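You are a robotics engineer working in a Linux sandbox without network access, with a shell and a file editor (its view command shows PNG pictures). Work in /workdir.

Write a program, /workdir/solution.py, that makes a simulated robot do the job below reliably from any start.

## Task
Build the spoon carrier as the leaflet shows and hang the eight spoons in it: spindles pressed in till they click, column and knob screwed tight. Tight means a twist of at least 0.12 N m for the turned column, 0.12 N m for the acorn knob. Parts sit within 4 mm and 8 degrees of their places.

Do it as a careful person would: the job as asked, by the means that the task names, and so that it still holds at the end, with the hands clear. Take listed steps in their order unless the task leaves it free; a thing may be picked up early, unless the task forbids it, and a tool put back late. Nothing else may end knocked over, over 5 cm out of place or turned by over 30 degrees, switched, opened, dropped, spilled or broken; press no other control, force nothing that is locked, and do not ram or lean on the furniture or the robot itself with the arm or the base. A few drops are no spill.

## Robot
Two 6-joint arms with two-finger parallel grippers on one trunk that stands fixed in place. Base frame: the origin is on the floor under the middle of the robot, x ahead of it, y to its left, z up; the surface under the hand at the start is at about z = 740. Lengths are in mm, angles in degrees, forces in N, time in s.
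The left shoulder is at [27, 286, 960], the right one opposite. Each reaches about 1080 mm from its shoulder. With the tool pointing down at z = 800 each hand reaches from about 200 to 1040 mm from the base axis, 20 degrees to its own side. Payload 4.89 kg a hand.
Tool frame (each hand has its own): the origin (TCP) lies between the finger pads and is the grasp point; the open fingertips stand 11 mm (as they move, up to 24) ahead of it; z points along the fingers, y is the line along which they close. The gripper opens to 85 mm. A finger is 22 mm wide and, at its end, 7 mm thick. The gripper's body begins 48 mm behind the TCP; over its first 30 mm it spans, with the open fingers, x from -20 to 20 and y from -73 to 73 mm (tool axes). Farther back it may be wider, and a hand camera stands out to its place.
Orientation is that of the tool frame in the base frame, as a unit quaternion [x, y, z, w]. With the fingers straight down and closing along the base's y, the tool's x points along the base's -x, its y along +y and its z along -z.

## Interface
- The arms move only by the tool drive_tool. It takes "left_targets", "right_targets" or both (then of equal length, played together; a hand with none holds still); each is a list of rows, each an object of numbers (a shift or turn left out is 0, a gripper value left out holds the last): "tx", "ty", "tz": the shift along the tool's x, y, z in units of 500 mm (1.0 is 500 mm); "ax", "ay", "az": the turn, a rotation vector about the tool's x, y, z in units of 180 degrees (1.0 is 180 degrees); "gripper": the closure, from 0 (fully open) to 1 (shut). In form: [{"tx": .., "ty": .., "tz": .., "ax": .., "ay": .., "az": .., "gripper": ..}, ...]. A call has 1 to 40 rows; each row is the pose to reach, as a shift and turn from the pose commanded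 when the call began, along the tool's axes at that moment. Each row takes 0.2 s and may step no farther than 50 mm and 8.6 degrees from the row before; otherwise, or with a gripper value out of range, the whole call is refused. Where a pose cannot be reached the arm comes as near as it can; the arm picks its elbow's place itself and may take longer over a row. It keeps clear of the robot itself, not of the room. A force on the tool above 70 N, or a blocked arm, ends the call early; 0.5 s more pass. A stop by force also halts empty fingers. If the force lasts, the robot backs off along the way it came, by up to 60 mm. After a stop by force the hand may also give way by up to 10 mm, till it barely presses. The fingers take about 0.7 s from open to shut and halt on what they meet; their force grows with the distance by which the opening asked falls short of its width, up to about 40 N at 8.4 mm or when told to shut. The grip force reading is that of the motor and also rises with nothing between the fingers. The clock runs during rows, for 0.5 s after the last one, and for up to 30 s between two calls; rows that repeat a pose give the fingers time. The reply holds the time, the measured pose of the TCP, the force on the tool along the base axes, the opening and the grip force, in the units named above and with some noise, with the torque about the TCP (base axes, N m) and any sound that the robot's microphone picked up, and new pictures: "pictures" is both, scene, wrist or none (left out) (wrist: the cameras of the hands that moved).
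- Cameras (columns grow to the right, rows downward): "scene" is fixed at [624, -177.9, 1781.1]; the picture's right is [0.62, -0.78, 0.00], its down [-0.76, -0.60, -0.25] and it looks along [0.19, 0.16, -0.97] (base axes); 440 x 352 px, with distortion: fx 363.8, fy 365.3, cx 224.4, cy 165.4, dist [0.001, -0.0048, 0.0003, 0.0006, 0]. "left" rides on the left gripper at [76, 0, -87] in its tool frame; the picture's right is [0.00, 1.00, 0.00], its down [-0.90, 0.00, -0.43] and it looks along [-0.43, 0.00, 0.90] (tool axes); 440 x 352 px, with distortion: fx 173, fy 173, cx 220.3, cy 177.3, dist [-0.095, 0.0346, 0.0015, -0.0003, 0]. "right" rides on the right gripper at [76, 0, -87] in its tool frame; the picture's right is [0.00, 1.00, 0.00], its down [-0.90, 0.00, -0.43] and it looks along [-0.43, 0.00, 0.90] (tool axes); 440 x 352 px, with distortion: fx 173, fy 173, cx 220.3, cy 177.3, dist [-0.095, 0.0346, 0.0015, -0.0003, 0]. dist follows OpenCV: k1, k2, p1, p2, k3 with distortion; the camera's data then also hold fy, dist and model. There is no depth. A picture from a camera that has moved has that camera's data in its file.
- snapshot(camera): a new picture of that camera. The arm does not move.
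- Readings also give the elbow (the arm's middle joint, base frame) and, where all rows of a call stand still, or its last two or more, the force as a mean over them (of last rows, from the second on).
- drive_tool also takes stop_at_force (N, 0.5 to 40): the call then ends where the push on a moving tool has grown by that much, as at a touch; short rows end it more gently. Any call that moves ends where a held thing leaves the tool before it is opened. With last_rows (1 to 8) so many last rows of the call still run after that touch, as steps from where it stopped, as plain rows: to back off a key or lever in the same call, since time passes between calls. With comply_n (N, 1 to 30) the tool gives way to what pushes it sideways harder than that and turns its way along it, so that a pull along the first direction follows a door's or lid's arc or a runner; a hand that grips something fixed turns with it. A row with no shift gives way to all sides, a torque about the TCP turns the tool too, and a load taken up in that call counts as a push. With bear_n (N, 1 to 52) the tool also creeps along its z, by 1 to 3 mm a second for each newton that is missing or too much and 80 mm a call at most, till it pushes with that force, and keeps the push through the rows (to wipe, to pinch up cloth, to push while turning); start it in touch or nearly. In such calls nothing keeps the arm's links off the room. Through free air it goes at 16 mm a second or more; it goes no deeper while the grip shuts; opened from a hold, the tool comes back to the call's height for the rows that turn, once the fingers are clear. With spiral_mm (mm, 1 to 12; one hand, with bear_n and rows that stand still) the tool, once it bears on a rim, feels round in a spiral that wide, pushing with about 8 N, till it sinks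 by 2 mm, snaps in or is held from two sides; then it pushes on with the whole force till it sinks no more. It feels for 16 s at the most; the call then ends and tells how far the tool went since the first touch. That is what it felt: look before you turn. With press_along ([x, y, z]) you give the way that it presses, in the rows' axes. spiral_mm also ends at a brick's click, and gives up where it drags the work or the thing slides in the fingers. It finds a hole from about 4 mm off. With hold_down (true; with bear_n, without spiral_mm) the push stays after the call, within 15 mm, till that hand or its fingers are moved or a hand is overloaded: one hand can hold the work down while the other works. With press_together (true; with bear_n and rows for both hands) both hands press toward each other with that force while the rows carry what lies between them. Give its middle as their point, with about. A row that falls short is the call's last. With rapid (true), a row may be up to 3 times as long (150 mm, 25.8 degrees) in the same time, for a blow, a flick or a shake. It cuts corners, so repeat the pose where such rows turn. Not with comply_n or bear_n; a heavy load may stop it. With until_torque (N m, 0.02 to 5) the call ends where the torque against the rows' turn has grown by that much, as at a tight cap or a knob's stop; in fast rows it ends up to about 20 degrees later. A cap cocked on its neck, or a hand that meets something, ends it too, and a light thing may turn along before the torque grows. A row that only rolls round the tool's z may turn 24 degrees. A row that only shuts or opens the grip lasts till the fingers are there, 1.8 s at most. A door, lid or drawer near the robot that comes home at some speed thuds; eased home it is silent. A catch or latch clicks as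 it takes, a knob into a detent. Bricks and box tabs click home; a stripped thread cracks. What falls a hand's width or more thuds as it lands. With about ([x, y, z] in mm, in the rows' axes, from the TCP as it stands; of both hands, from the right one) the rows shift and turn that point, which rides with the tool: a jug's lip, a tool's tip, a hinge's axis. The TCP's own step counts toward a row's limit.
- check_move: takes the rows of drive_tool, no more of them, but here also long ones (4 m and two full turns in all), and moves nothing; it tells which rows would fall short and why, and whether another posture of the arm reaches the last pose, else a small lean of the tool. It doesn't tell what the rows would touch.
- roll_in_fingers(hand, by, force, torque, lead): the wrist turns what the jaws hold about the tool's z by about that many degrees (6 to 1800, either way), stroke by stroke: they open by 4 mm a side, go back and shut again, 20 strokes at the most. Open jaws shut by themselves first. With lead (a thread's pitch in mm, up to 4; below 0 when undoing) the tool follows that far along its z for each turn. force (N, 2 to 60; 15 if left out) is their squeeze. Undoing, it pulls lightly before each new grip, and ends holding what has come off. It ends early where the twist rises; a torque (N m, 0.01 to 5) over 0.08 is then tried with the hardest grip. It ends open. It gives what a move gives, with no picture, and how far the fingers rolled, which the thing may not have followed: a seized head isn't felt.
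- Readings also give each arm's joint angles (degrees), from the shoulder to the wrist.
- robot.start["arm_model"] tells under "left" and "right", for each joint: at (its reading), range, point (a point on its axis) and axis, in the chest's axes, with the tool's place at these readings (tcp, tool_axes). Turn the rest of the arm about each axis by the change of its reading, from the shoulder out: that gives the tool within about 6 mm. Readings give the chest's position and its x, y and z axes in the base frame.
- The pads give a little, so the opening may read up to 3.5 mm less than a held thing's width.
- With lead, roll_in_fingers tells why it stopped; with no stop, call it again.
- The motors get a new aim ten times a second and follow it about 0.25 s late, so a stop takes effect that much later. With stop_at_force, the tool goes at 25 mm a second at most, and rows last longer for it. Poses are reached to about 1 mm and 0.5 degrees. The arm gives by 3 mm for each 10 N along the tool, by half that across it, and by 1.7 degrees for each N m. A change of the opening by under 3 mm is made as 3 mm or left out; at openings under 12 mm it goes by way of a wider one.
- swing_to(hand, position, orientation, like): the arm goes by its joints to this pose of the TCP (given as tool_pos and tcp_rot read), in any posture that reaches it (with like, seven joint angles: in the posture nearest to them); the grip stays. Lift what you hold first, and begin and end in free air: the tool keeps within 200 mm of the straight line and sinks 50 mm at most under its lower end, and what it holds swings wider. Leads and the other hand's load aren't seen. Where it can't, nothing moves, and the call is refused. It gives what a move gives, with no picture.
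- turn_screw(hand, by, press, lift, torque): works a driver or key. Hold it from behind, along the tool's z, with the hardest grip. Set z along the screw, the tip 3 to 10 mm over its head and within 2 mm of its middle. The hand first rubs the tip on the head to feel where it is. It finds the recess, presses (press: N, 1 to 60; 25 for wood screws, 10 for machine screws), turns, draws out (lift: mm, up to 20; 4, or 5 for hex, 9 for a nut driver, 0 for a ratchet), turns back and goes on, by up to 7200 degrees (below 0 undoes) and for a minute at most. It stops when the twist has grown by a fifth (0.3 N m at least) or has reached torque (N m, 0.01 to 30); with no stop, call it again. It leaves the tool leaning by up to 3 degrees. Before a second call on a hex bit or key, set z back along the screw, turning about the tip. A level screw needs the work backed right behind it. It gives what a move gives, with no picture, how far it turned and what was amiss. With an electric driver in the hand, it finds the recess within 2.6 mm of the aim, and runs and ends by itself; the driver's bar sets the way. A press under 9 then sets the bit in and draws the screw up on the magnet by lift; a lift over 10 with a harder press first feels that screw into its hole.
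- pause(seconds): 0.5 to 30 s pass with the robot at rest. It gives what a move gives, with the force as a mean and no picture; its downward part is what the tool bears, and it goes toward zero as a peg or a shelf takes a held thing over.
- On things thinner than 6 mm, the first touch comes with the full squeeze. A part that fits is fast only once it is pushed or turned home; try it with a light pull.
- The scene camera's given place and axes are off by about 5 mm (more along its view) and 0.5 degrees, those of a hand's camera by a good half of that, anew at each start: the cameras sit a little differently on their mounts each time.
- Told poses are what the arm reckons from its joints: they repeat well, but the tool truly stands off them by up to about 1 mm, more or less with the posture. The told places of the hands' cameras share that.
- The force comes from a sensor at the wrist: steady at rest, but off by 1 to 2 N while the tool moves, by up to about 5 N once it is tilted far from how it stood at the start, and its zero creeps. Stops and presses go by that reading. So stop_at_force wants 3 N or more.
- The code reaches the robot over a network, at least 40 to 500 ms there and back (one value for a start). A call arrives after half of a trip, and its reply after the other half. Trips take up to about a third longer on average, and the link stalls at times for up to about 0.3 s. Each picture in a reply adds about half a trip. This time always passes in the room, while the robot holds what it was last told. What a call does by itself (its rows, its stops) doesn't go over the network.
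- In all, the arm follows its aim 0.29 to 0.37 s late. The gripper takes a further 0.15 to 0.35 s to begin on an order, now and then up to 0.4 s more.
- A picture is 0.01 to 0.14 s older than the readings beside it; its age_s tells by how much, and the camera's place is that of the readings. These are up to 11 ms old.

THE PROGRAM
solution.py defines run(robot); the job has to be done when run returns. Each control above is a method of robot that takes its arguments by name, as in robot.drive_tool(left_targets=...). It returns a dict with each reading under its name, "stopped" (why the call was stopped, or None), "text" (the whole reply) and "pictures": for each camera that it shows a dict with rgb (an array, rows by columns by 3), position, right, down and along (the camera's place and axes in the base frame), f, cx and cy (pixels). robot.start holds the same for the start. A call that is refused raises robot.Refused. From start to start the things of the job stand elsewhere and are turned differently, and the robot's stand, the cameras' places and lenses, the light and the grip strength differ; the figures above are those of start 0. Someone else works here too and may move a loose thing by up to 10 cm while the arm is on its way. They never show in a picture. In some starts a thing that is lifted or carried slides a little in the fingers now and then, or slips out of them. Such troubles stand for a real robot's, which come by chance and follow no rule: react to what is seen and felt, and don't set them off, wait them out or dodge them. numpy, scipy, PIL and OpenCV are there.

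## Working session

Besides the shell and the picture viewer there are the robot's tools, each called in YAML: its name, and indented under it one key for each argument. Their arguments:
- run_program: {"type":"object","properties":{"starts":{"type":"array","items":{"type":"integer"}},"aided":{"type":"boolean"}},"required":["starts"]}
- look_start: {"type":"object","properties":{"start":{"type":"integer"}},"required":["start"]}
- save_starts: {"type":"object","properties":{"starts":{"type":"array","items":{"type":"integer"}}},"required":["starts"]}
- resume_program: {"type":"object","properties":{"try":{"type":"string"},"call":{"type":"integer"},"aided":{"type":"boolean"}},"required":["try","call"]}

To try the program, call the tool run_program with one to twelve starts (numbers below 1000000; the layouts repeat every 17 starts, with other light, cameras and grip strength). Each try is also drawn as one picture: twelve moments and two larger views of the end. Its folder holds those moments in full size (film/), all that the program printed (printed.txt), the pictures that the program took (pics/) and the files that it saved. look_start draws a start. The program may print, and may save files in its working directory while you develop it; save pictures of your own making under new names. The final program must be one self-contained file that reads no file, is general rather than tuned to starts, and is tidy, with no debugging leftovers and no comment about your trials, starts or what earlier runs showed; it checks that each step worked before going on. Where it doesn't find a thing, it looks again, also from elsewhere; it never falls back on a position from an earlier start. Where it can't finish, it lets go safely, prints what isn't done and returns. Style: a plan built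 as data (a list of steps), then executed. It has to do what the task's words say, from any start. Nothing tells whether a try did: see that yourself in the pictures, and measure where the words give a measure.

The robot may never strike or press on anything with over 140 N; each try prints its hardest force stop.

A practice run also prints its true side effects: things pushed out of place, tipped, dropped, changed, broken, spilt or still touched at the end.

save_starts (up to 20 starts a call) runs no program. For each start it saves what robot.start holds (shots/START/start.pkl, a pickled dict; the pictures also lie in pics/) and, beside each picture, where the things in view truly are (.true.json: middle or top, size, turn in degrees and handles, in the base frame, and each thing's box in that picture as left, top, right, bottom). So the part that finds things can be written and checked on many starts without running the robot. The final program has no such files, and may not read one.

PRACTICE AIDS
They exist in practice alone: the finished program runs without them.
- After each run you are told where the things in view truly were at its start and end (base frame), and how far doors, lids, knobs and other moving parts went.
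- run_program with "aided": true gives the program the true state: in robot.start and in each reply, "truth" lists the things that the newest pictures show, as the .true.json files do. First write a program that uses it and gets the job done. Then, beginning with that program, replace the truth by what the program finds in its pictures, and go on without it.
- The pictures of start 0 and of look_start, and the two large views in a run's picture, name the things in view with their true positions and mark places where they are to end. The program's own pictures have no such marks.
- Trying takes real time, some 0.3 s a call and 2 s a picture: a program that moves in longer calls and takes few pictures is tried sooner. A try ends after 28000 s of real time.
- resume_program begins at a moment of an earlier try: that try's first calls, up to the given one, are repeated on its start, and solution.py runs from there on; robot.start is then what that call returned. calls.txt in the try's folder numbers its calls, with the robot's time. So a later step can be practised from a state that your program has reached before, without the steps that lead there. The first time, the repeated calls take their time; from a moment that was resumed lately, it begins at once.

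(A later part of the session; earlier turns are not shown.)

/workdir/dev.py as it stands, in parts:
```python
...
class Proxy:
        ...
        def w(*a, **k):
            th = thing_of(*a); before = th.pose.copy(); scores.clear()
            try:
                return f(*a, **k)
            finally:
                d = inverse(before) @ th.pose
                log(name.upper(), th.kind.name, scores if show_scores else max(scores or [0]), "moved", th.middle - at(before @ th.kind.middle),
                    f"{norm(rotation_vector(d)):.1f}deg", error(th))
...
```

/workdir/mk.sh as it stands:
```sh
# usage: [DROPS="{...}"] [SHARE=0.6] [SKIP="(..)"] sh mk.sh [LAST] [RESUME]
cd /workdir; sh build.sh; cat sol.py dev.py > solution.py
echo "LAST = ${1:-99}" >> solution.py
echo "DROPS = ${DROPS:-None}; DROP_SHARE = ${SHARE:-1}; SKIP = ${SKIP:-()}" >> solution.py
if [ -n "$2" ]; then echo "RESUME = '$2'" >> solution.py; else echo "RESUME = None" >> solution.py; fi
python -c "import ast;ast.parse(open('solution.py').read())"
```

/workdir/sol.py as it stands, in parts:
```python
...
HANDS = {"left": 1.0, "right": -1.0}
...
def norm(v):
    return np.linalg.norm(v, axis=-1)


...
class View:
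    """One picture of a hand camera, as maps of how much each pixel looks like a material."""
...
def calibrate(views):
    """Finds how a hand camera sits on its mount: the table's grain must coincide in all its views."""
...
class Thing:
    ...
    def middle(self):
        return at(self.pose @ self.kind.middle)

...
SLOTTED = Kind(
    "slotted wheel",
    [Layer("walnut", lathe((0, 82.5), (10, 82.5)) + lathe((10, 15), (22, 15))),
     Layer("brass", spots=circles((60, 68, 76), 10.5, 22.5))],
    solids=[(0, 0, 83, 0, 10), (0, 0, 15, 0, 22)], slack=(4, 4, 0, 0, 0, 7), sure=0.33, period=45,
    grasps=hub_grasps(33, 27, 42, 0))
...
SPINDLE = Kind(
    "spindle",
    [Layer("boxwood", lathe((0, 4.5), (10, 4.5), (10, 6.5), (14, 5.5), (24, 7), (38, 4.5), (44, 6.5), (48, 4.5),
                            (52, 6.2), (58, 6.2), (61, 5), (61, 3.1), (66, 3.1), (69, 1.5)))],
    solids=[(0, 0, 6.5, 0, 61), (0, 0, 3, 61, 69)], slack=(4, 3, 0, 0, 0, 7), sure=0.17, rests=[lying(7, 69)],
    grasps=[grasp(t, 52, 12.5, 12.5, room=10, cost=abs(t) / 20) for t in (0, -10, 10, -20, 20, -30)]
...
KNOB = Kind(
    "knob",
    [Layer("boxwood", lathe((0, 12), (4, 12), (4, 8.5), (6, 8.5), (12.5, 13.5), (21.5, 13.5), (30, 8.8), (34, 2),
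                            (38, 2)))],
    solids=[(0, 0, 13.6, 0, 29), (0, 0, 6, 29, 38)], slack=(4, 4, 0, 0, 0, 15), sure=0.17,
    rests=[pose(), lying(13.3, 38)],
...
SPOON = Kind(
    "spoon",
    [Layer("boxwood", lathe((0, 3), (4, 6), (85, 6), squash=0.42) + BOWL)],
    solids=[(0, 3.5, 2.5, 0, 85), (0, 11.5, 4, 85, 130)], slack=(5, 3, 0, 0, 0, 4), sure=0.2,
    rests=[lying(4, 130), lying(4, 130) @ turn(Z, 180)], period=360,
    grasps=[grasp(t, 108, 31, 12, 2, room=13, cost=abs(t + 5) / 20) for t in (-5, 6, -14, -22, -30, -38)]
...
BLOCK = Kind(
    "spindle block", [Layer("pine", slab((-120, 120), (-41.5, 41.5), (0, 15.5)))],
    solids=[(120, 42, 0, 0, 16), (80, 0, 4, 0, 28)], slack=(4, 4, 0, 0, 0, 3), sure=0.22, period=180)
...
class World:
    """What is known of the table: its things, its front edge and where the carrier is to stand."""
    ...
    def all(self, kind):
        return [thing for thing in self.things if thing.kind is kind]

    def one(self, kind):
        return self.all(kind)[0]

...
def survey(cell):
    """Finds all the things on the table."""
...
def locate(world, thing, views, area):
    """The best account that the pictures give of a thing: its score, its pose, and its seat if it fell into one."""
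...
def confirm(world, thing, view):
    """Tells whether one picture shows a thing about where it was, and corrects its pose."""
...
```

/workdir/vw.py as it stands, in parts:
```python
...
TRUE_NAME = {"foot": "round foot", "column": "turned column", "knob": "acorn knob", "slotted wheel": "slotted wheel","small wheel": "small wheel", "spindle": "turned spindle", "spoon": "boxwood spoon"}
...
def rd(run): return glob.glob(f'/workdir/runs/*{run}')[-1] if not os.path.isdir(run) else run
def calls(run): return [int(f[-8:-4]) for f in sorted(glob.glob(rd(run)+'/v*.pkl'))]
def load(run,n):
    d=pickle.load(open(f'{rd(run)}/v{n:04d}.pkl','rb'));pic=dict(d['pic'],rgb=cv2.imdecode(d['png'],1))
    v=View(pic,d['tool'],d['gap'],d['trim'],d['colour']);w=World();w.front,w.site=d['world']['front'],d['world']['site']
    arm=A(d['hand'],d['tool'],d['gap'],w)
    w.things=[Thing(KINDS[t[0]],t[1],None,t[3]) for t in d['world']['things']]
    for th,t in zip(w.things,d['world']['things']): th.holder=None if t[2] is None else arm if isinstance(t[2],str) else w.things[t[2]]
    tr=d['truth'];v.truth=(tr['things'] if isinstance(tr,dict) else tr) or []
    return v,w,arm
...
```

run_program:
  starts: [68,69,70,71,72,73,74,75,77,78,80,82]
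  aided: true

```text
start 68: the program ran to its end; ended at 45 s after 20 calls; force stops 0; side effects: none; picture: runs/028_start68/film.png
truly, at the start (base frame, mm): round foot middle [889.0, -42.0, 766.0], turned -79.0 degrees; slotted wheel middle [749.0, 339.0, 751.0], turned -71.0 degrees; small wheel middle [715.0, 21.0, 751.0], turned -55.0 degrees; boxwood spoon middle [831.0, -181.0, 829.0], turned -101.0 degrees; boxwood spoon middle [820.0, -236.0, 829.0], turned -101.0 degrees; boxwood spoon middle [809.0, -291.0, 829.0], turned -101.0 degrees; boxwood spoon middle [798.0, -346.0, 829.0], turned -101.0 degrees; boxwood spoon middle [885.0, -192.0, 829.0], turned -101.0 degrees; boxwood spoon middle [875.0, -247.0, 829.0], turned -101.0 degrees; boxwood spoon middle [864.0, -302.0, 829.0], turned -101.0 degrees; boxwood spoon middle [853.0, -357.0, 829.0], turned -101.0 degrees; turned column middle [987.0, 207.0, 755.0], turned 155.0 degrees; acorn knob middle [976.0, -257.0, 753.0], turned -86.0 degrees; turned spindle middle [913.0, 300.0, 781.0], turned -98.0 degrees; turned spindle middle [907.0, 262.0, 781.0], turned -98.0 degrees; turned spindle middle [902.0, 224.0, 781.0], turned -98.0 degrees
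truly, at the end (base frame, mm): round foot middle [889.0, -42.0, 766.0], turned -79.0 degrees; slotted wheel middle [749.0, 339.0, 751.0], turned -71.0 degrees; small wheel middle [715.0, 21.0, 751.0], turned -55.0 degrees; boxwood spoon middle [831.0, -181.0, 829.0], turned -101.0 degrees; boxwood spoon middle [820.0, -236.0, 829.0], turned -101.0 degrees; boxwood spoon middle [809.0, -291.0, 829.0], turned -101.0 degrees; boxwood spoon middle [885.0, -192.0, 829.0], turned -101.0 degrees; boxwood spoon middle [875.0, -247.0, 829.0], turned -101.0 degrees; turned column middle [987.0, 207.0, 755.0], turned 155.0 degrees; acorn knob middle [976.0, -257.0, 753.0], turned -86.0 degrees; turned spindle middle [913.0, 300.0, 781.0], turned -98.0 degrees; turned spindle middle [907.0, 262.0, 781.0], turned -98.0 degrees; turned spindle middle [902.0, 224.0, 781.0], turned -98.0 degrees; turned spindle middle [896.0, 187.0, 781.0], turned -98.0 degrees; turned spindle middle [954.0, 293.0, 781.0], turned -98.0 degrees; turned spindle middle [949.0, 256.0, 781.0], turned -98.0 degrees
CRASH   File "solution.py", line 1225, in <lambda>
    T = max(T, T @ turn(Z, 180), key=lambda T: fit(spindles, T, views, (1, 1, 0, 0, 0, 0))[1])
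                                               ~~~^^^^^^^^^^^^^^^^^^^^^^^^^^^^^^^^^^^^^^^^
  File "solution.py", line 1644, in fit2
    r = _fit(*a, **k); scores.append(round(r[1], 2)); return r
TypeError: fit() missing 1 required positional argument: 'about'

start 69: the program ran to its end; ended at 46 s after 20 calls; force stops 0; side effects: none; picture: runs/028_start69/film.png
truly, at the start (base frame, mm): round foot middle [844.0, -57.0, 766.0], turned 92.0 degrees; slotted wheel middle [726.0, 386.0, 751.0], turned 88.0 degrees; small wheel middle [694.0, 228.0, 751.0], turned -87.0 degrees; boxwood spoon middle [771.0, -227.0, 829.0], turned -89.0 degrees; boxwood spoon middle [773.0, -283.0, 829.0], turned -89.0 degrees; boxwood spoon middle [774.0, -339.0, 829.0], turned -89.0 degrees; boxwood spoon middle [776.0, -395.0, 829.0], turned -89.0 degrees; boxwood spoon middle [827.0, -226.0, 829.0], turned -89.0 degrees; boxwood spoon middle [829.0, -282.0, 829.0], turned -89.0 degrees; boxwood spoon middle [830.0, -338.0, 829.0], turned -89.0 degrees; boxwood spoon middle [832.0, -394.0, 829.0], turned -89.0 degrees; turned column middle [925.0, 119.0, 755.0], turned -171.0 degrees; acorn knob middle [976.0, -137.0, 753.0], turned 142.0 degrees; turned spindle middle [914.0, 298.0, 781.0], turned -117.0 degrees; turned spindle middle [897.0, 264.0, 781.0], turned -117.0 degrees; turned spindle middle [879.0, 230.0, 781.0], turned -117.0 degrees
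truly, at the end (base frame, mm): round foot middle [844.0, -57.0, 766.0], turned 92.0 degrees; slotted wheel middle [726.0, 386.0, 751.0], turned 88.0 degrees; small wheel middle [694.0, 228.0, 751.0], turned -87.0 degrees; boxwood spoon middle [771.0, -227.0, 829.0], turned -89.0 degrees; boxwood spoon middle [773.0, -283.0, 829.0], turned -89.0 degrees; boxwood spoon middle [774.0, -339.0, 829.0], turned -89.0 degrees; boxwood spoon middle [776.0, -395.0, 829.0], turned -89.0 degrees; boxwood spoon middle [827.0, -226.0, 829.0], turned -89.0 degrees; boxwood spoon middle [829.0, -282.0, 829.0], turned -89.0 degrees; boxwood spoon middle [830.0, -338.0, 829.0], turned -89.0 degrees; boxwood spoon middle [832.0, -394.0, 829.0], turned -89.0 degrees; turned column middle [925.0, 119.0, 755.0], turned -171.0 degrees; acorn knob middle [976.0, -137.0, 753.0], turned 142.0 degrees; turned spindle middle [914.0, 298.0, 781.0], turned -117.0 degrees; turned spindle middle [897.0, 264.0, 781.0], turned -117.0 degrees; turned spindle middle [879.0, 230.0, 781.0], turned -117.0 degrees
CRASH   File "solution.py", line 1225, in <lambda>
    T = max(T, T @ turn(Z, 180), key=lambda T: fit(spindles, T, views, (1, 1, 0, 0, 0, 0))[1])
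                                               ~~~^^^^^^^^^^^^^^^^^^^^^^^^^^^^^^^^^^^^^^^^
  File "solution.py", line 1644, in fit2
    r = _fit(*a, **k); scores.append(round(r[1], 2)); return r
TypeError: fit() missing 1 required positional argument: 'about'

start 70: the program ran to its end; ended at 46 s after 20 calls; force stops 0; side effects: none; picture: runs/028_start70/film.png
truly, at the start (base frame, mm): round foot middle [712.0, -194.0, 766.0], turned -174.0 degrees; slotted wheel middle [718.0, 458.0, 751.0], turned -168.0 degrees; small wheel middle [860.0, 64.0, 751.0], turned -31.0 degrees; boxwood spoon middle [843.0, -113.0, 829.0], turned -71.0 degrees; boxwood spoon middle [861.0, -166.0, 829.0], turned -71.0 degrees; boxwood spoon middle [879.0, -219.0, 829.0], turned -71.0 degrees; boxwood spoon middle [897.0, -272.0, 829.0], turned -71.0 degrees; boxwood spoon middle [896.0, -95.0, 829.0], turned -71.0 degrees; boxwood spoon middle [914.0, -148.0, 829.0], turned -71.0 degrees; boxwood spoon middle [932.0, -201.0, 829.0], turned -71.0 degrees; boxwood spoon middle [950.0, -254.0, 829.0], turned -71.0 degrees; turned column middle [643.0, 275.0, 755.0], turned 71.0 degrees; acorn knob middle [737.0, 163.0, 753.0], turned 75.0 degrees; turned spindle middle [862.0, 377.0, 781.0], turned -93.0 degrees; turned spindle middle [860.0, 339.0, 781.0], turned -93.0 degrees; turned spindle middle [858.0, 301.0, 781.0], turned -93.0 degrees
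truly, at the end (base frame, mm): round foot middle [712.0, -194.0, 766.0], turned -174.0 degrees; slotted wheel middle [718.0, 458.0, 751.0], turned -168.0 degrees; small wheel middle [860.0, 64.0, 751.0], turned -31.0 degrees; boxwood spoon middle [843.0, -113.0, 829.0], turned -71.0 degrees; boxwood spoon middle [861.0, -166.0, 829.0], turned -71.0 degrees; boxwood spoon middle [879.0, -219.0, 829.0], turned -71.0 degrees; boxwood spoon middle [897.0, -272.0, 829.0], turned -71.0 degrees; boxwood spoon middle [896.0, -95.0, 829.0], turned -71.0 degrees; boxwood spoon middle [914.0, -148.0, 829.0], turned -71.0 degrees; boxwood spoon middle [932.0, -201.0, 829.0], turned -71.0 degrees; boxwood spoon middle [950.0, -254.0, 829.0], turned -71.0 degrees; turned column middle [643.0, 275.0, 755.0], turned 71.0 degrees; acorn knob middle [737.0, 163.0, 753.0], turned 75.0 degrees; turned spindle middle [862.0, 377.0, 781.0], turned -93.0 degrees; turned spindle middle [860.0, 339.0, 781.0], turned -93.0 degrees; turned spindle middle [858.0, 301.0, 781.0], turned -93.0 degrees
CRASH   File "solution.py", line 1225, in <lambda>
    T = max(T, T @ turn(Z, 180), key=lambda T: fit(spindles, T, views, (1, 1, 0, 0, 0, 0))[1])
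                                               ~~~^^^^^^^^^^^^^^^^^^^^^^^^^^^^^^^^^^^^^^^^
  File "solution.py", line 1644, in fit2
    r = _fit(*a, **k); scores.append(round(r[1], 2)); return r
TypeError: fit() missing 1 required positional argument: 'about'

start 71: the program ran to its end; ended at 46 s after 20 calls; force stops 0; side effects: none; picture: runs/028_start71/film.png
truly, at the start (base frame, mm): round foot middle [899.0, -79.0, 766.0], turned -172.0 degrees; slotted wheel middle [720.0, 287.0, 751.0], turned 171.0 degrees; small wheel middle [704.0, 13.0, 751.0], turned -11.0 degrees; boxwood spoon middle [907.0, -222.0, 829.0], turned -101.0 degrees; boxwood spoon middle [896.0, -277.0, 829.0], turned -101.0 degrees; boxwood spoon middle [885.0, -332.0, 829.0], turned -101.0 degrees; boxwood spoon middle [874.0, -387.0, 829.0], turned -101.0 degrees; boxwood spoon middle [962.0, -233.0, 829.0], turned -101.0 degrees; boxwood spoon middle [951.0, -288.0, 829.0], turned -101.0 degrees; boxwood spoon middle [940.0, -343.0, 829.0], turned -101.0 degrees; boxwood spoon middle [928.0, -398.0, 829.0], turned -101.0 degrees; turned column middle [1019.0, 22.0, 755.0], turned -76.0 degrees; acorn knob middle [706.0, -172.0, 753.0], turned -148.0 degrees; turned spindle middle [859.0, 233.0, 781.0], turned -92.0 degrees; turned spindle middle [858.0, 195.0, 781.0], turned -92.0 degrees; turned spindle middle [856.0, 157.0, 781.0], turned -92.0 degrees
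truly, at the end (base frame, mm): round foot middle [899.0, -79.0, 766.0], turned -172.0 degrees; slotted wheel middle [720.0, 287.0, 751.0], turned 171.0 degrees; small wheel middle [704.0, 13.0, 751.0], turned -11.0 degrees; boxwood spoon middle [907.0, -222.0, 829.0], turned -101.0 degrees; boxwood spoon middle [896.0, -277.0, 829.0], turned -101.0 degrees; boxwood spoon middle [885.0, -332.0, 829.0], turned -101.0 degrees; boxwood spoon middle [962.0, -233.0, 829.0], turned -101.0 degrees; boxwood spoon middle [951.0, -288.0, 829.0], turned -101.0 degrees; boxwood spoon middle [928.0, -398.0, 829.0], turned -101.0 degrees; turned column middle [1019.0, 22.0, 755.0], turned -76.0 degrees; acorn knob middle [706.0, -172.0, 753.0], turned -148.0 degrees; turned spindle middle [859.0, 233.0, 781.0], turned -92.0 degrees; turned spindle middle [858.0, 195.0, 781.0], turned -92.0 degrees; turned spindle middle [856.0, 157.0, 781.0], turned -92.0 degrees; turned spindle middle [854.0, 119.0, 781.0], turned -92.0 degrees; turned spindle middle [901.0, 231.0, 781.0], turned -92.0 degrees
CRASH   File "solution.py", line 1225, in <lambda>
    T = max(T, T @ turn(Z, 180), key=lambda T: fit(spindles, T, views, (1, 1, 0, 0, 0, 0))[1])
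                                               ~~~^^^^^^^^^^^^^^^^^^^^^^^^^^^^^^^^^^^^^^^^
  File "solution.py", line 1644, in fit2
    r = _fit(*a, **k); scores.append(round(r[1], 2)); return r
TypeError: fit() missing 1 required positional argument: 'about'

start 72: the program ran to its end; ended at 43 s after 21 calls; force stops 0; side effects: none; picture: runs/028_start72/film.png
truly, at the start (base frame, mm): round foot middle [697.0, -8.0, 766.0], turned -163.0 degrees; slotted wheel middle [724.0, 386.0, 751.0], turned -108.0 degrees; small wheel middle [674.0, 215.0, 751.0], turned -1.0 degrees; boxwood spoon middle [881.0, 4.0, 829.0], turned -102.0 degrees; boxwood spoon middle [869.0, -51.0, 829.0], turned -102.0 degrees; boxwood spoon middle [857.0, -106.0, 829.0], turned -102.0 degrees; boxwood spoon middle [845.0, -160.0, 829.0], turned -102.0 degrees; boxwood spoon middle [936.0, -8.0, 829.0], turned -102.0 degrees; boxwood spoon middle [924.0, -63.0, 829.0], turned -102.0 degrees; boxwood spoon middle [912.0, -118.0, 829.0], turned -102.0 degrees; boxwood spoon middle [899.0, -172.0, 829.0], turned -102.0 degrees; turned column middle [775.0, 176.0, 755.0], turned 37.0 degrees; acorn knob middle [748.0, -257.0, 753.0], turned 16.0 degrees; turned spindle middle [919.0, 351.0, 781.0], turned -97.0 degrees; turned spindle middle [914.0, 313.0, 781.0], turned -97.0 degrees; turned spindle middle [909.0, 276.0, 781.0], turned -97.0 degrees
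truly, at the end (base frame, mm): round foot middle [697.0, -8.0, 766.0], turned -163.0 degrees; slotted wheel middle [724.0, 386.0, 751.0], turned -108.0 degrees; small wheel middle [674.0, 215.0, 751.0], turned -1.0 degrees; boxwood spoon middle [881.0, 4.0, 829.0], turned -102.0 degrees; boxwood spoon middle [869.0, -51.0, 829.0], turned -102.0 degrees; boxwood spoon middle [857.0, -106.0, 829.0], turned -102.0 degrees; boxwood spoon middle [845.0, -160.0, 829.0], turned -102.0 degrees; boxwood spoon middle [936.0, -8.0, 829.0], turned -102.0 degrees; boxwood spoon middle [924.0, -63.0, 829.0], turned -102.0 degrees; boxwood spoon middle [912.0, -118.0, 829.0], turned -102.0 degrees; boxwood spoon middle [899.0, -172.0, 829.0], turned -102.0 degrees; turned column middle [775.0, 176.0, 755.0], turned 37.0 degrees; acorn knob middle [748.0, -257.0, 753.0], turned 16.0 degrees; turned spindle middle [919.0, 351.0, 781.0], turned -97.0 degrees; turned spindle middle [914.0, 313.0, 781.0], turned -97.0 degrees; turned spindle middle [909.0, 276.0, 781.0], turned -97.0 degrees
CRASH   File "solution.py", line 1225, in <lambda>
    T = max(T, T @ turn(Z, 180), key=lambda T: fit(spindles, T, views, (1, 1, 0, 0, 0, 0))[1])
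                                               ~~~^^^^^^^^^^^^^^^^^^^^^^^^^^^^^^^^^^^^^^^^
  File "solution.py", line 1644, in fit2
    r = _fit(*a, **k); scores.append(round(r[1], 2)); return r
TypeError: fit() missing 1 required positional argument: 'about'

start 73: the program ran to its end; ended at 42 s after 20 calls; force stops 0; side effects: none; picture: runs/028_start73/film.png
truly, at the start (base frame, mm): round foot middle [927.0, -17.0, 766.0], turned -26.0 degrees; slotted wheel middle [745.0, 382.0, 751.0], turned -99.0 degrees; small wheel middle [763.0, 3.0, 751.0], turned -169.0 degrees; boxwood spoon middle [742.0, -187.0, 829.0], turned -63.0 degrees; boxwood spoon middle [767.0, -237.0, 829.0], turned -63.0 degrees; boxwood spoon middle [792.0, -287.0, 829.0], turned -63.0 degrees; boxwood spoon middle [817.0, -337.0, 829.0], turned -63.0 degrees; boxwood spoon middle [792.0, -162.0, 829.0], turned -63.0 degrees; boxwood spoon middle [817.0, -212.0, 829.0], turned -63.0 degrees; boxwood spoon middle [842.0, -262.0, 829.0], turned -63.0 degrees; boxwood spoon middle [867.0, -312.0, 829.0], turned -63.0 degrees; turned column middle [912.0, 408.0, 755.0], turned 81.0 degrees; acorn knob middle [724.0, 228.0, 753.0], turned 84.0 degrees; turned spindle middle [873.0, 275.0, 781.0], turned -99.0 degrees; turned spindle middle [867.0, 238.0, 781.0], turned -99.0 degrees; turned spindle middle [861.0, 200.0, 781.0], turned -99.0 degrees
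truly, at the end (base frame, mm): round foot middle [927.0, -17.0, 766.0], turned -26.0 degrees; slotted wheel middle [745.0, 382.0, 751.0], turned -99.0 degrees; small wheel middle [763.0, 3.0, 751.0], turned -169.0 degrees; boxwood spoon middle [742.0, -187.0, 829.0], turned -63.0 degrees; boxwood spoon middle [767.0, -237.0, 829.0], turned -63.0 degrees; boxwood spoon middle [792.0, -287.0, 829.0], turned -63.0 degrees; boxwood spoon middle [817.0, -337.0, 829.0], turned -63.0 degrees; boxwood spoon middle [792.0, -162.0, 829.0], turned -63.0 degrees; boxwood spoon middle [817.0, -212.0, 829.0], turned -63.0 degrees; boxwood spoon middle [842.0, -262.0, 829.0], turned -63.0 degrees; boxwood spoon middle [867.0, -312.0, 829.0], turned -63.0 degrees; turned column middle [912.0, 408.0, 755.0], turned 81.0 degrees; acorn knob middle [724.0, 228.0, 753.0], turned 84.0 degrees; turned spindle middle [873.0, 275.0, 781.0], turned -99.0 degrees; turned spindle middle [867.0, 238.0, 781.0], turned -99.0 degrees; turned spindle middle [861.0, 200.0, 781.0], turned -99.0 degrees
CRASH   File "solution.py", line 1225, in <lambda>
    T = max(T, T @ turn(Z, 180), key=lambda T: fit(spindles, T, views, (1, 1, 0, 0, 0, 0))[1])
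                                               ~~~^^^^^^^^^^^^^^^^^^^^^^^^^^^^^^^^^^^^^^^^
  File "solution.py", line 1644, in fit2
    r = _fit(*a, **k); scores.append(round(r[1], 2)); return r
TypeError: fit() missing 1 required positional argument: 'about'

start 74: the program ran to its end; ended at 43 s after 20 calls; force stops 0; side effects: none; picture: runs/028_start74/film.png
truly, at the start (base frame, mm): round foot middle [910.0, -124.0, 766.0], turned 107.0 degrees; slotted wheel middle [734.0, 329.0, 751.0], turned 16.0 degrees; small wheel middle [734.0, -14.0, 751.0], turned -142.0 degrees; boxwood spoon middle [895.0, -269.0, 829.0], turned -104.0 degrees; boxwood spoon middle [882.0, -323.0, 829.0], turned -104.0 degrees; boxwood spoon middle [869.0, -378.0, 829.0], turned -104.0 degrees; boxwood spoon middle [856.0, -432.0, 829.0], turned -104.0 degrees; boxwood spoon middle [950.0, -282.0, 829.0], turned -104.0 degrees; boxwood spoon middle [936.0, -336.0, 829.0], turned -104.0 degrees; boxwood spoon middle [923.0, -391.0, 829.0], turned -104.0 degrees; boxwood spoon middle [910.0, -445.0, 829.0], turned -104.0 degrees; turned column middle [1006.0, 6.0, 755.0], turned 50.0 degrees; acorn knob middle [678.0, -404.0, 753.0], turned 133.0 degrees; turned spindle middle [877.0, 190.0, 781.0], turned -89.0 degrees; turned spindle middle [877.0, 152.0, 781.0], turned -89.0 degrees; turned spindle middle [878.0, 114.0, 781.0], turned -89.0 degrees
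truly, at the end (base frame, mm): round foot middle [910.0, -124.0, 766.0], turned 107.0 degrees; slotted wheel middle [734.0, 329.0, 751.0], turned 16.0 degrees; small wheel middle [734.0, -14.0, 751.0], turned -142.0 degrees; boxwood spoon middle [895.0, -269.0, 829.0], turned -104.0 degrees; boxwood spoon middle [882.0, -323.0, 829.0], turned -104.0 degrees; boxwood spoon middle [856.0, -432.0, 829.0], turned -104.0 degrees; turned column middle [1006.0, 6.0, 755.0], turned 50.0 degrees; acorn knob middle [678.0, -404.0, 753.0], turned 133.0 degrees; turned spindle middle [877.0, 190.0, 781.0], turned -89.0 degrees; turned spindle middle [877.0, 152.0, 781.0], turned -89.0 degrees; turned spindle middle [878.0, 114.0, 781.0], turned -89.0 degrees; turned spindle middle [878.0, 76.0, 781.0], turned -89.0 degrees; turned spindle middle [919.0, 190.0, 781.0], turned -89.0 degrees; turned spindle middle [919.0, 152.0, 781.0], turned -89.0 degrees; turned spindle middle [920.0, 114.0, 781.0], turned -89.0 degrees; turned spindle middle [920.0, 76.0, 781.0], turned -89.0 degrees
CRASH   File "solution.py", line 1225, in <lambda>
    T = max(T, T @ turn(Z, 180), key=lambda T: fit(spindles, T, views, (1, 1, 0, 0, 0, 0))[1])
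                                               ~~~^^^^^^^^^^^^^^^^^^^^^^^^^^^^^^^^^^^^^^^^
  File "solution.py", line 1644, in fit2
    r = _fit(*a, **k); scores.append(round(r[1], 2)); return r
TypeError: fit() missing 1 required positional argument: 'about'

start 75: the program ran to its end; ended at 43 s after 20 calls; force stops 0; side effects: none; picture: runs/028_start75/film.png
truly, at the start (base frame, mm): round foot middle [848.0, 12.0, 766.0], turned -79.0 degrees; slotted wheel middle [722.0, 309.0, 751.0], turned 178.0 degrees; small wheel middle [698.0, -31.0, 751.0], turned -89.0 degrees; boxwood spoon middle [777.0, -203.0, 829.0], turned -75.0 degrees; boxwood spoon middle [791.0, -258.0, 829.0], turned -75.0 degrees; boxwood spoon middle [806.0, -312.0, 829.0], turned -75.0 degrees; boxwood spoon middle [820.0, -366.0, 829.0], turned -75.0 degrees; boxwood spoon middle [831.0, -189.0, 829.0], turned -75.0 degrees; boxwood spoon middle [846.0, -243.0, 829.0], turned -75.0 degrees; boxwood spoon middle [860.0, -297.0, 829.0], turned -75.0 degrees; boxwood spoon middle [874.0, -352.0, 829.0], turned -75.0 degrees; turned column middle [756.0, 137.0, 755.0], turned -3.0 degrees; acorn knob middle [884.0, -95.0, 753.0], turned 161.0 degrees; turned spindle middle [907.0, 296.0, 781.0], turned -97.0 degrees; turned spindle middle [902.0, 259.0, 781.0], turned -97.0 degrees; turned spindle middle [897.0, 221.0, 781.0], turned -97.0 degrees
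truly, at the end (base frame, mm): round foot middle [848.0, 12.0, 766.0], turned -79.0 degrees; slotted wheel middle [722.0, 309.0, 751.0], turned 178.0 degrees; small wheel middle [698.0, -31.0, 751.0], turned -89.0 degrees; boxwood spoon middle [777.0, -203.0, 829.0], turned -75.0 degrees; boxwood spoon middle [791.0, -258.0, 829.0], turned -75.0 degrees; boxwood spoon middle [806.0, -312.0, 829.0], turned -75.0 degrees; boxwood spoon middle [820.0, -366.0, 829.0], turned -75.0 degrees; boxwood spoon middle [831.0, -189.0, 829.0], turned -75.0 degrees; boxwood spoon middle [846.0, -243.0, 829.0], turned -75.0 degrees; boxwood spoon middle [860.0, -297.0, 829.0], turned -75.0 degrees; boxwood spoon middle [874.0, -352.0, 829.0], turned -75.0 degrees; turned column middle [756.0, 137.0, 755.0], turned -3.0 degrees; acorn knob middle [884.0, -95.0, 753.0], turned 161.0 degrees; turned spindle middle [907.0, 296.0, 781.0], turned -97.0 degrees; turned spindle middle [902.0, 259.0, 781.0], turned -97.0 degrees; turned spindle middle [897.0, 221.0, 781.0], turned -97.0 degrees
CRASH   File "solution.py", line 1225, in <lambda>
    T = max(T, T @ turn(Z, 180), key=lambda T: fit(spindles, T, views, (1, 1, 0, 0, 0, 0))[1])
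                                               ~~~^^^^^^^^^^^^^^^^^^^^^^^^^^^^^^^^^^^^^^^^
  File "solution.py", line 1644, in fit2
    r = _fit(*a, **k); scores.append(round(r[1], 2)); return r
TypeError: fit() missing 1 required positional argument: 'about'

start 77: the program ran to its end; ended at 42 s after 20 calls; force stops 0; side effects: none; picture: runs/028_start77/film.png
truly, at the start (base frame, mm): round foot middle [965.0, 71.0, 766.0], turned 75.0 degrees; slotted wheel middle [744.0, 456.0, 751.0], turned 20.0 degrees; small wheel middle [715.0, 216.0, 751.0], turned -52.0 degrees; boxwood spoon middle [777.0, -81.0, 829.0], turned -93.0 degrees; boxwood spoon middle [774.0, -137.0, 829.0], turned -93.0 degrees; boxwood spoon middle [771.0, -193.0, 829.0], turned -93.0 degrees; boxwood spoon middle [768.0, -248.0, 829.0], turned -93.0 degrees; boxwood spoon middle [833.0, -84.0, 829.0], turned -93.0 degrees; boxwood spoon middle [830.0, -140.0, 829.0], turned -93.0 degrees; boxwood spoon middle [827.0, -196.0, 829.0], turned -93.0 degrees; boxwood spoon middle [824.0, -252.0, 829.0], turned -93.0 degrees; turned column middle [769.0, 145.0, 755.0], turned 67.0 degrees; acorn knob middle [922.0, -169.0, 753.0], turned 87.0 degrees; turned spindle middle [898.0, 319.0, 781.0], turned -84.0 degrees; turned spindle middle [902.0, 281.0, 781.0], turned -84.0 degrees; turned spindle middle [906.0, 243.0, 781.0], turned -84.0 degrees
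truly, at the end (base frame, mm): round foot middle [965.0, 71.0, 766.0], turned 75.0 degrees; slotted wheel middle [744.0, 456.0, 751.0], turned 20.0 degrees; small wheel middle [715.0, 216.0, 751.0], turned -52.0 degrees; boxwood spoon middle [777.0, -81.0, 829.0], turned -93.0 degrees; boxwood spoon middle [774.0, -137.0, 829.0], turned -93.0 degrees; boxwood spoon middle [771.0, -193.0, 829.0], turned -93.0 degrees; boxwood spoon middle [768.0, -248.0, 829.0], turned -93.0 degrees; boxwood spoon middle [833.0, -84.0, 829.0], turned -93.0 degrees; boxwood spoon middle [830.0, -140.0, 829.0], turned -93.0 degrees; boxwood spoon middle [827.0, -196.0, 829.0], turned -93.0 degrees; boxwood spoon middle [824.0, -252.0, 829.0], turned -93.0 degrees; turned column middle [769.0, 145.0, 755.0], turned 67.0 degrees; acorn knob middle [922.0, -169.0, 753.0], turned 87.0 degrees; turned spindle middle [898.0, 319.0, 781.0], turned -84.0 degrees; turned spindle middle [902.0, 281.0, 781.0], turned -84.0 degrees; turned spindle middle [906.0, 243.0, 781.0], turned -84.0 degrees
CRASH   File "solution.py", line 1225, in <lambda>
    T = max(T, T @ turn(Z, 180), key=lambda T: fit(spindles, T, views, (1, 1, 0, 0, 0, 0))[1])
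                                               ~~~^^^^^^^^^^^^^^^^^^^^^^^^^^^^^^^^^^^^^^^^
  File "solution.py", line 1644, in fit2
    r = _fit(*a, **k); scores.append(round(r[1], 2)); return r
TypeError: fit() missing 1 required positional argument: 'about'

start 78: the program ran to its end; ended at 46 s after 21 calls; force stops 0; side effects: none; picture: runs/028_start78/film.png
truly, at the start (base frame, mm): round foot middle [984.0, 77.0, 766.0], turned 92.0 degrees; slotted wheel middle [706.0, 317.0, 751.0], turned -34.0 degrees; small wheel middle [772.0, 79.0, 751.0], turned 94.0 degrees; boxwood spoon middle [860.0, -134.0, 829.0], turned -113.0 degrees; boxwood spoon middle [838.0, -186.0, 829.0], turned -113.0 degrees; boxwood spoon middle [816.0, -237.0, 829.0], turned -113.0 degrees; boxwood spoon middle [794.0, -289.0, 829.0], turned -113.0 degrees; boxwood spoon middle [912.0, -156.0, 829.0], turned -113.0 degrees; boxwood spoon middle [890.0, -208.0, 829.0], turned -113.0 degrees; boxwood spoon middle [868.0, -259.0, 829.0], turned -113.0 degrees; boxwood spoon middle [846.0, -311.0, 829.0], turned -113.0 degrees; turned column middle [1016.0, 288.0, 770.0], turned -70.0 degrees; acorn knob middle [709.0, -126.0, 753.0], turned -157.0 degrees; turned spindle middle [878.0, 334.0, 781.0], turned -91.0 degrees; turned spindle middle [878.0, 296.0, 781.0], turned -91.0 degrees; turned spindle middle [877.0, 258.0, 781.0], turned -91.0 degrees
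truly, at the end (base frame, mm): round foot middle [984.0, 77.0, 766.0], turned 92.0 degrees; slotted wheel middle [706.0, 317.0, 751.0], turned -34.0 degrees; small wheel middle [772.0, 79.0, 751.0], turned 94.0 degrees; boxwood spoon middle [860.0, -134.0, 829.0], turned -113.0 degrees; boxwood spoon middle [838.0, -186.0, 829.0], turned -113.0 degrees; boxwood spoon middle [816.0, -237.0, 829.0], turned -113.0 degrees; boxwood spoon middle [794.0, -289.0, 829.0], turned -113.0 degrees; boxwood spoon middle [912.0, -156.0, 829.0], turned -113.0 degrees; boxwood spoon middle [890.0, -208.0, 829.0], turned -113.0 degrees; boxwood spoon middle [868.0, -259.0, 829.0], turned -113.0 degrees; turned column middle [1016.0, 288.0, 770.0], turned -70.0 degrees; acorn knob middle [709.0, -126.0, 753.0], turned -157.0 degrees; turned spindle middle [878.0, 334.0, 781.0], turned -91.0 degrees; turned spindle middle [878.0, 296.0, 781.0], turned -91.0 degrees; turned spindle middle [877.0, 258.0, 781.0], turned -91.0 degrees; turned spindle middle [877.0, 220.0, 781.0], turned -91.0 degrees
CRASH   File "solution.py", line 1225, in <lambda>
    T = max(T, T @ turn(Z, 180), key=lambda T: fit(spindles, T, views, (1, 1, 0, 0, 0, 0))[1])
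                                               ~~~^^^^^^^^^^^^^^^^^^^^^^^^^^^^^^^^^^^^^^^^
  File "solution.py", line 1644, in fit2
    r = _fit(*a, **k); scores.append(round(r[1], 2)); return r
TypeError: fit() missing 1 required positional argument: 'about'

start 80: the program ran to its end; ended at 42 s after 20 calls; force stops 0; side effects: none; picture: runs/028_start80/film.png
truly, at the start (base frame, mm): round foot middle [886.0, 68.0, 766.0], turned -116.0 degrees; slotted wheel middle [701.0, 472.0, 751.0], turned 34.0 degrees; small wheel middle [697.0, 217.0, 751.0], turned 71.0 degrees; boxwood spoon middle [828.0, -126.0, 829.0], turned -107.0 degrees; boxwood spoon middle [812.0, -180.0, 829.0], turned -107.0 degrees; boxwood spoon middle [796.0, -233.0, 829.0], turned -107.0 degrees; boxwood spoon middle [780.0, -287.0, 829.0], turned -107.0 degrees; boxwood spoon middle [882.0, -142.0, 829.0], turned -107.0 degrees; boxwood spoon middle [865.0, -196.0, 829.0], turned -107.0 degrees; boxwood spoon middle [849.0, -249.0, 829.0], turned -107.0 degrees; boxwood spoon middle [833.0, -303.0, 829.0], turned -107.0 degrees; turned column middle [1059.0, 303.0, 755.0], turned 140.0 degrees; acorn knob middle [980.0, -101.0, 753.0], turned -42.0 degrees; turned spindle middle [884.0, 365.0, 781.0], turned -89.0 degrees; turned spindle middle [885.0, 327.0, 781.0], turned -89.0 degrees; turned spindle middle [885.0, 289.0, 781.0], turned -89.0 degrees
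truly, at the end (base frame, mm): round foot middle [886.0, 68.0, 766.0], turned -116.0 degrees; slotted wheel middle [701.0, 472.0, 751.0], turned 34.0 degrees; small wheel middle [697.0, 217.0, 751.0], turned 71.0 degrees; boxwood spoon middle [828.0, -126.0, 829.0], turned -107.0 degrees; boxwood spoon middle [812.0, -180.0, 829.0], turned -107.0 degrees; boxwood spoon middle [796.0, -233.0, 829.0], turned -107.0 degrees; boxwood spoon middle [780.0, -287.0, 829.0], turned -107.0 degrees; boxwood spoon middle [882.0, -142.0, 829.0], turned -107.0 degrees; boxwood spoon middle [865.0, -196.0, 829.0], turned -107.0 degrees; boxwood spoon middle [849.0, -249.0, 829.0], turned -107.0 degrees; boxwood spoon middle [833.0, -303.0, 829.0], turned -107.0 degrees; turned column middle [1059.0, 303.0, 755.0], turned 140.0 degrees; acorn knob middle [980.0, -101.0, 753.0], turned -42.0 degrees; turned spindle middle [884.0, 365.0, 781.0], turned -89.0 degrees; turned spindle middle [885.0, 327.0, 781.0], turned -89.0 degrees; turned spindle middle [885.0, 289.0, 781.0], turned -89.0 degrees
CRASH   File "solution.py", line 1225, in <lambda>
    T = max(T, T @ turn(Z, 180), key=lambda T: fit(spindles, T, views, (1, 1, 0, 0, 0, 0))[1])
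                                               ~~~^^^^^^^^^^^^^^^^^^^^^^^^^^^^^^^^^^^^^^^^
  File "solution.py", line 1644, in fit2
    r = _fit(*a, **k); scores.append(round(r[1], 2)); return r
TypeError: fit() missing 1 required positional argument: 'about'

start 82: the program ran to its end; ended at 44 s after 20 calls; force stops 0; side effects: none; picture: runs/028_start82/film.png
truly, at the start (base frame, mm): round foot middle [998.0, -7.0, 766.0], turned -94.0 degrees; slotted wheel middle [721.0, 444.0, 751.0], turned -132.0 degrees; small wheel middle [737.0, 215.0, 751.0], turned -1.0 degrees; boxwood spoon middle [687.0, -101.0, 829.0], turned -57.0 degrees; boxwood spoon middle [717.0, -149.0, 829.0], turned -57.0 degrees; boxwood spoon middle [747.0, -196.0, 829.0], turned -57.0 degrees; boxwood spoon middle [777.0, -243.0, 829.0], turned -57.0 degrees; boxwood spoon middle [734.0, -71.0, 829.0], turned -57.0 degrees; boxwood spoon middle [764.0, -118.0, 829.0], turned -57.0 degrees; boxwood spoon middle [794.0, -166.0, 829.0], turned -57.0 degrees; boxwood spoon middle [824.0, -213.0, 829.0], turned -57.0 degrees; turned column middle [859.0, 143.0, 755.0], turned -155.0 degrees; acorn knob middle [730.0, 101.0, 753.0], turned -153.0 degrees; turned spindle middle [879.0, 341.0, 781.0], turned -89.0 degrees; turned spindle middle [879.0, 303.0, 781.0], turned -89.0 degrees; turned spindle middle [880.0, 265.0, 781.0], turned -89.0 degrees
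truly, at the end (base frame, mm): round foot middle [998.0, -7.0, 766.0], turned -94.0 degrees; slotted wheel middle [721.0, 444.0, 751.0], turned -132.0 degrees; small wheel middle [737.0, 215.0, 751.0], turned -1.0 degrees; boxwood spoon middle [687.0, -101.0, 829.0], turned -57.0 degrees; boxwood spoon middle [717.0, -149.0, 829.0], turned -57.0 degrees; boxwood spoon middle [747.0, -196.0, 829.0], turned -57.0 degrees; boxwood spoon middle [777.0, -243.0, 829.0], turned -57.0 degrees; boxwood spoon middle [734.0, -71.0, 829.0], turned -57.0 degrees; boxwood spoon middle [764.0, -118.0, 829.0], turned -57.0 degrees; boxwood spoon middle [794.0, -166.0, 829.0], turned -57.0 degrees; boxwood spoon middle [824.0, -213.0, 829.0], turned -57.0 degrees; turned column middle [859.0, 143.0, 755.0], turned -155.0 degrees; acorn knob middle [730.0, 101.0, 753.0], turned -153.0 degrees; turned spindle middle [879.0, 341.0, 781.0], turned -89.0 degrees; turned spindle middle [879.0, 303.0, 781.0], turned -89.0 degrees; turned spindle middle [880.0, 265.0, 781.0], turned -89.0 degrees
CRASH   File "solution.py", line 1225, in <lambda>
    T = max(T, T @ turn(Z, 180), key=lambda T: fit(spindles, T, views, (1, 1, 0, 0, 0, 0))[1])
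                                               ~~~^^^^^^^^^^^^^^^^^^^^^^^^^^^^^^^^^^^^^^^^
  File "solution.py", line 1644, in fit2
    r = _fit(*a, **k); scores.append(round(r[1], 2)); return r
TypeError: fit() missing 1 required positional argument: 'about'
```

```bash
cd /workdir && sed -i 's/fit(spindles, T, views, (1, 1, 0, 0, 0, 0))\[1\]/fit(spindles, T, views, (1, 1, 0, 0, 0, 0), T)[1]/' src/h_job.py && DROPS="{'spindle':1,'spoon':2}" SHARE=0.5 sh mk.sh
cat > sigcheck.py <<'E'
import ast, inspect, importlib.util, builtins, sys
spec = importlib.util.spec_from_file_location("sol", "sol.py"); m = importlib.util.module_from_spec(spec); sys.modules['sol']=m; spec.loader.exec_module(m)
tree = ast.parse(open("sol.py").read())
methods = {}
for c in (m.World, m.Arm, m.Cell, m.View, m.Thing):
    for n, f in vars(c).items():
        if inspect.isfunction(f): methods.setdefault(n, []).append(f)
for node in ast.walk(tree):
    if isinstance(node, ast.Call):
        if any(isinstance(a, ast.Starred) for a in node.args) or any(k.arg is None for k in node.keywords): continue
        fs, extra = [], 0
        if isinstance(node.func, ast.Name) and getattr(getattr(m, node.func.id, None), "__module__", "") == "sol": fs = [getattr(m, node.func.id)]
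        elif isinstance(node.func, ast.Attribute) and node.func.attr in methods and node.func.attr not in ("all",): fs, extra = methods[node.func.attr], 1
        ok = not fs
        for f in fs:
            try: inspect.signature(f).bind(*[0] * (len(node.args) + extra), **{k.arg: 0 for k in node.keywords}); ok = True
            except TypeError as e: pass
        if not ok: print("line", node.lineno, ast.unparse(node)[:100])
# undefined names
import symtable
def walk(t):
    for s in t.get_symbols():
        if s.is_global() and s.is_referenced() and not hasattr(m, s.get_name()) and not hasattr(builtins, s.get_name()): print("undefined", s.get_name(), t.get_name())
    for c in t.get_children(): walk(c)
walk(symtable.symtable(open("sol.py").read(), "sol.py", "exec"))
used = {n.id for n in ast.walk(tree) if isinstance(n, ast.Name) and isinstance(n.ctx, ast.Load)} | {n.attr for n in ast.walk(tree) if isinstance(n, ast.Attribute)}
for n in list(vars(m)) + list(methods):
    if not n.startswith("_") and n not in used and n != "run": print("unused", n)
for i, l in enumerate(open("sol.py"), 1):
    if len(l) > 121: print("long line", i)
E
python sigcheck.py; cat w2.py; cat vw.py
```

```text
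from vw import *
# survey on saved overview pictures
for run in sys.argv[1:]:
    ns=calls(run)[:8];views=[load(run,n)[0] for n in ns]
    import pickle
    cams=pickle.load(open(rd(run)+'/s01.pkl','rb'))['cams']
    vs=[]
    for n,v in zip(ns,views):
        h=pickle.load(open(f'{rd(run)}/v{n:04d}.pkl','rb'))['hand'];vs.append(View(v.picture,v.tool,85,*cams[h]))
    things=[];out=[]
    for kind in (LEAFLET, RACK, BLOCK, SLOTTED, SMALL, FOOT, COLUMN, KNOB):
        T,s=search(kind,vs,things,(880, 1220, -400, 400) if kind is LEAFLET else WHOLE_TABLE);things.append(Thing(kind,T))
        tr=[t for v in views for t in v.truth if t['name']==TRUE_NAME.get(kind.name)]
        out.append(f"{kind.name[:4]} {s:.2f}"+(f" e{norm(things[-1].middle-tr[0]['centre']):.0f}" if tr else ''))
    print(run,*out)
import sol,pickle,glob,sys,os
from sol import *
np.set_printoptions(precision=1,suppress=True,linewidth=170)
KINDS={k.name:k for k in (LEAFLET,RACK,BLOCK,SLOTTED,SMALL,FOOT,COLUMN,KNOB,SPINDLE,SPOON)}
TRUE_NAME = {"foot": "round foot", "column": "turned column", "knob": "acorn knob", "slotted wheel": "slotted wheel","small wheel": "small wheel", "spindle": "turned spindle", "spoon": "boxwood spoon"}
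class A:
    def __init__(s,name,T,gap,world): s.name,s.pose,s.gap,s.world=name,T,gap,world
    @property
    def held(s): return next((t for t in s.world.things if t.holder is s),None)
def rd(run): return glob.glob(f'/workdir/runs/*{run}')[-1] if not os.path.isdir(run) else run
def calls(run): return [int(f[-8:-4]) for f in sorted(glob.glob(rd(run)+'/v*.pkl'))]
def load(run,n):
    d=pickle.load(open(f'{rd(run)}/v{n:04d}.pkl','rb'));pic=dict(d['pic'],rgb=cv2.imdecode(d['png'],1))
    v=View(pic,d['tool'],d['gap'],d['trim'],d['colour']);w=World();w.front,w.site=d['world']['front'],d['world']['site']
    arm=A(d['hand'],d['tool'],d['gap'],w)
    w.things=[Thing(KINDS[t[0]],t[1],None,t[3]) for t in d['world']['things']]
    for th,t in zip(w.things,d['world']['things']): th.holder=None if t[2] is None else arm if isinstance(t[2],str) else w.things[t[2]]
    tr=d['truth'];v.truth=(tr['things'] if isinstance(tr,dict) else tr) or []
    return v,w,arm
def draw(v,items,centre,half=60,k=4,text=''):
    im=cv2.resize(v.picture['rgb'][...,::-1],None,fx=k,fy=k,interpolation=cv2.INTER_CUBIC)
    for (layers,T),col in zip(items,[(255,255,0),(255,0,255),(0,255,0),(0,0,255)]*9):
        for L in layers:
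            if L.pieces: P,o,n=v.outline([apply(T,p) for p in L.pieces]);uv=v.project(P)+o
            else: uv=v.project(apply(T,L.spots))
            for u in ((uv+.5)*k-.5).round().astype(int): cv2.circle(im,tuple(map(int,u)),1,col,-1)
    c=(v.project(np.array(centre,float))*k).astype(int).clip(0,(440*k,352*k))
    im=np.pad(im,((half*k,)*2,(half*k,)*2,(0,0)))[c[1]:c[1]+2*half*k,c[0]:c[0]+2*half*k].copy()
    cv2.putText(im,str(text),(3,14),0,.5,(255,255,255));return im
def sheet(ims,cols):
    ims=list(ims)
    while len(ims)%cols: ims.append(ims[0]*0)
    cv2.imwrite('/workdir/tmp/m.png',np.vstack([np.hstack(ims[i:i+cols]) for i in range(0,len(ims),cols)]))Traceback (most recent call last):
  File "/workdir/sigcheck.py", line 16, in <module>
    try: inspect.signature(f).bind(*[0] * (len(node.args) + extra), **{k.arg: 0 for k in node.keywords}); ok = True
         ~~~~~~~~~~~~~~~~~^^^
    return Signature.from_callable(obj, follow_wrapped=follow_wrapped,
           ~~~~~~~~~~~~~~~~~~~~~~~^^^^^^^^^^^^^^^^^^^^^^^^^^^^^^^^^^^^
                                   globals=globals, locals=locals, eval_str=eval_str)
                                   ^^^^^^^^^^^^^^^^^^^^^^^^^^^^^^^^^^^^^^^^^^^^^^^^^^
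    return _signature_from_callable(obj, sigcls=cls,
                                    follow_wrapper_chains=follow_wrapped,
                                    globals=globals, locals=locals, eval_str=eval_str)
    raise ValueError(
        'no signature found for builtin type {!r}'.format(obj))
ValueError: no signature found for builtin type <class 'sol.Trouble'>
```

```bash
cd /workdir && sed -i 's/except TypeError as e: pass/except TypeError as e: pass\n            except ValueError: ok = True/' sigcheck.py && python sigcheck.py
cat > x1.py <<'E'
from vw import *
import time
# the real survey / locate / confirm, on saved pictures
for run in sys.argv[1:]:
    ns = calls(run)[:8]; raw = [load(run, n)[0] for n in ns]
    hands = [pickle.load(open(f'{rd(run)}/v{n:04d}.pkl', 'rb'))['hand'] for n in ns]
    vs = []
    for h in HANDS:
        own = [v for v, hh in zip(raw, hands) if hh == h]; trim = calibrate(own); col = np.median([v.table_colour for v in own], 0)
        vs += [View(v.picture, v.tool, 85, trim, col) for v in own]
    sol.overview = lambda c, s=0: vs
    class C: world = World(); arm = type('a', (), dict(table_colour=None))
    survey(C); w = C.world; out = []
    truth = [t for v in raw for t in v.truth]
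    for th in w.things:
        c = [t for t in truth if t['name'] == TRUE_NAME.get(th.kind.name)]
        if c and (th.holder is None or th is w.all(th.kind)[0]): out.append(f"{th.kind.name[:5]} {min(norm(th.middle - t['centre']) for t in c):.0f}")
    print(run, *out)
    if run == sys.argv[1]:
        for k in (KNOB, BLOCK, SPOON, SPINDLE, SLOTTED):
            th = w.one(k); r = locate(w, th, vs[:3], np.repeat(th.middle[:2], 2) + (-140, 140, -140, 140)); print(k.name, r[0], confirm(w, th.root, vs[0]))
E
time python x1.py 028_start68 028_start78
```

```text
undefined t top
undefined height top
undefined width top
undefined cost top
undefined depth top
undefined hold top
undefined aside top
undefined sign top
undefined n top
028_start68 slott 1 small 0 foot 0 colum 2 knob 2 spind 1 spoon 1
knob 0.3444281816482544 True
spindle block 0.5576052358985837 True
spoon 0.010863998340386332 False
spindle 0.23343815406163534 True
slotted wheel 0.6026289214690527 True
028_start78 slott 1 small 1 foot 1 colum 1 knob 5 spind 1 spoon 2
real	0m26.402s
user	0m26.622s
sys	0m0.973s
```

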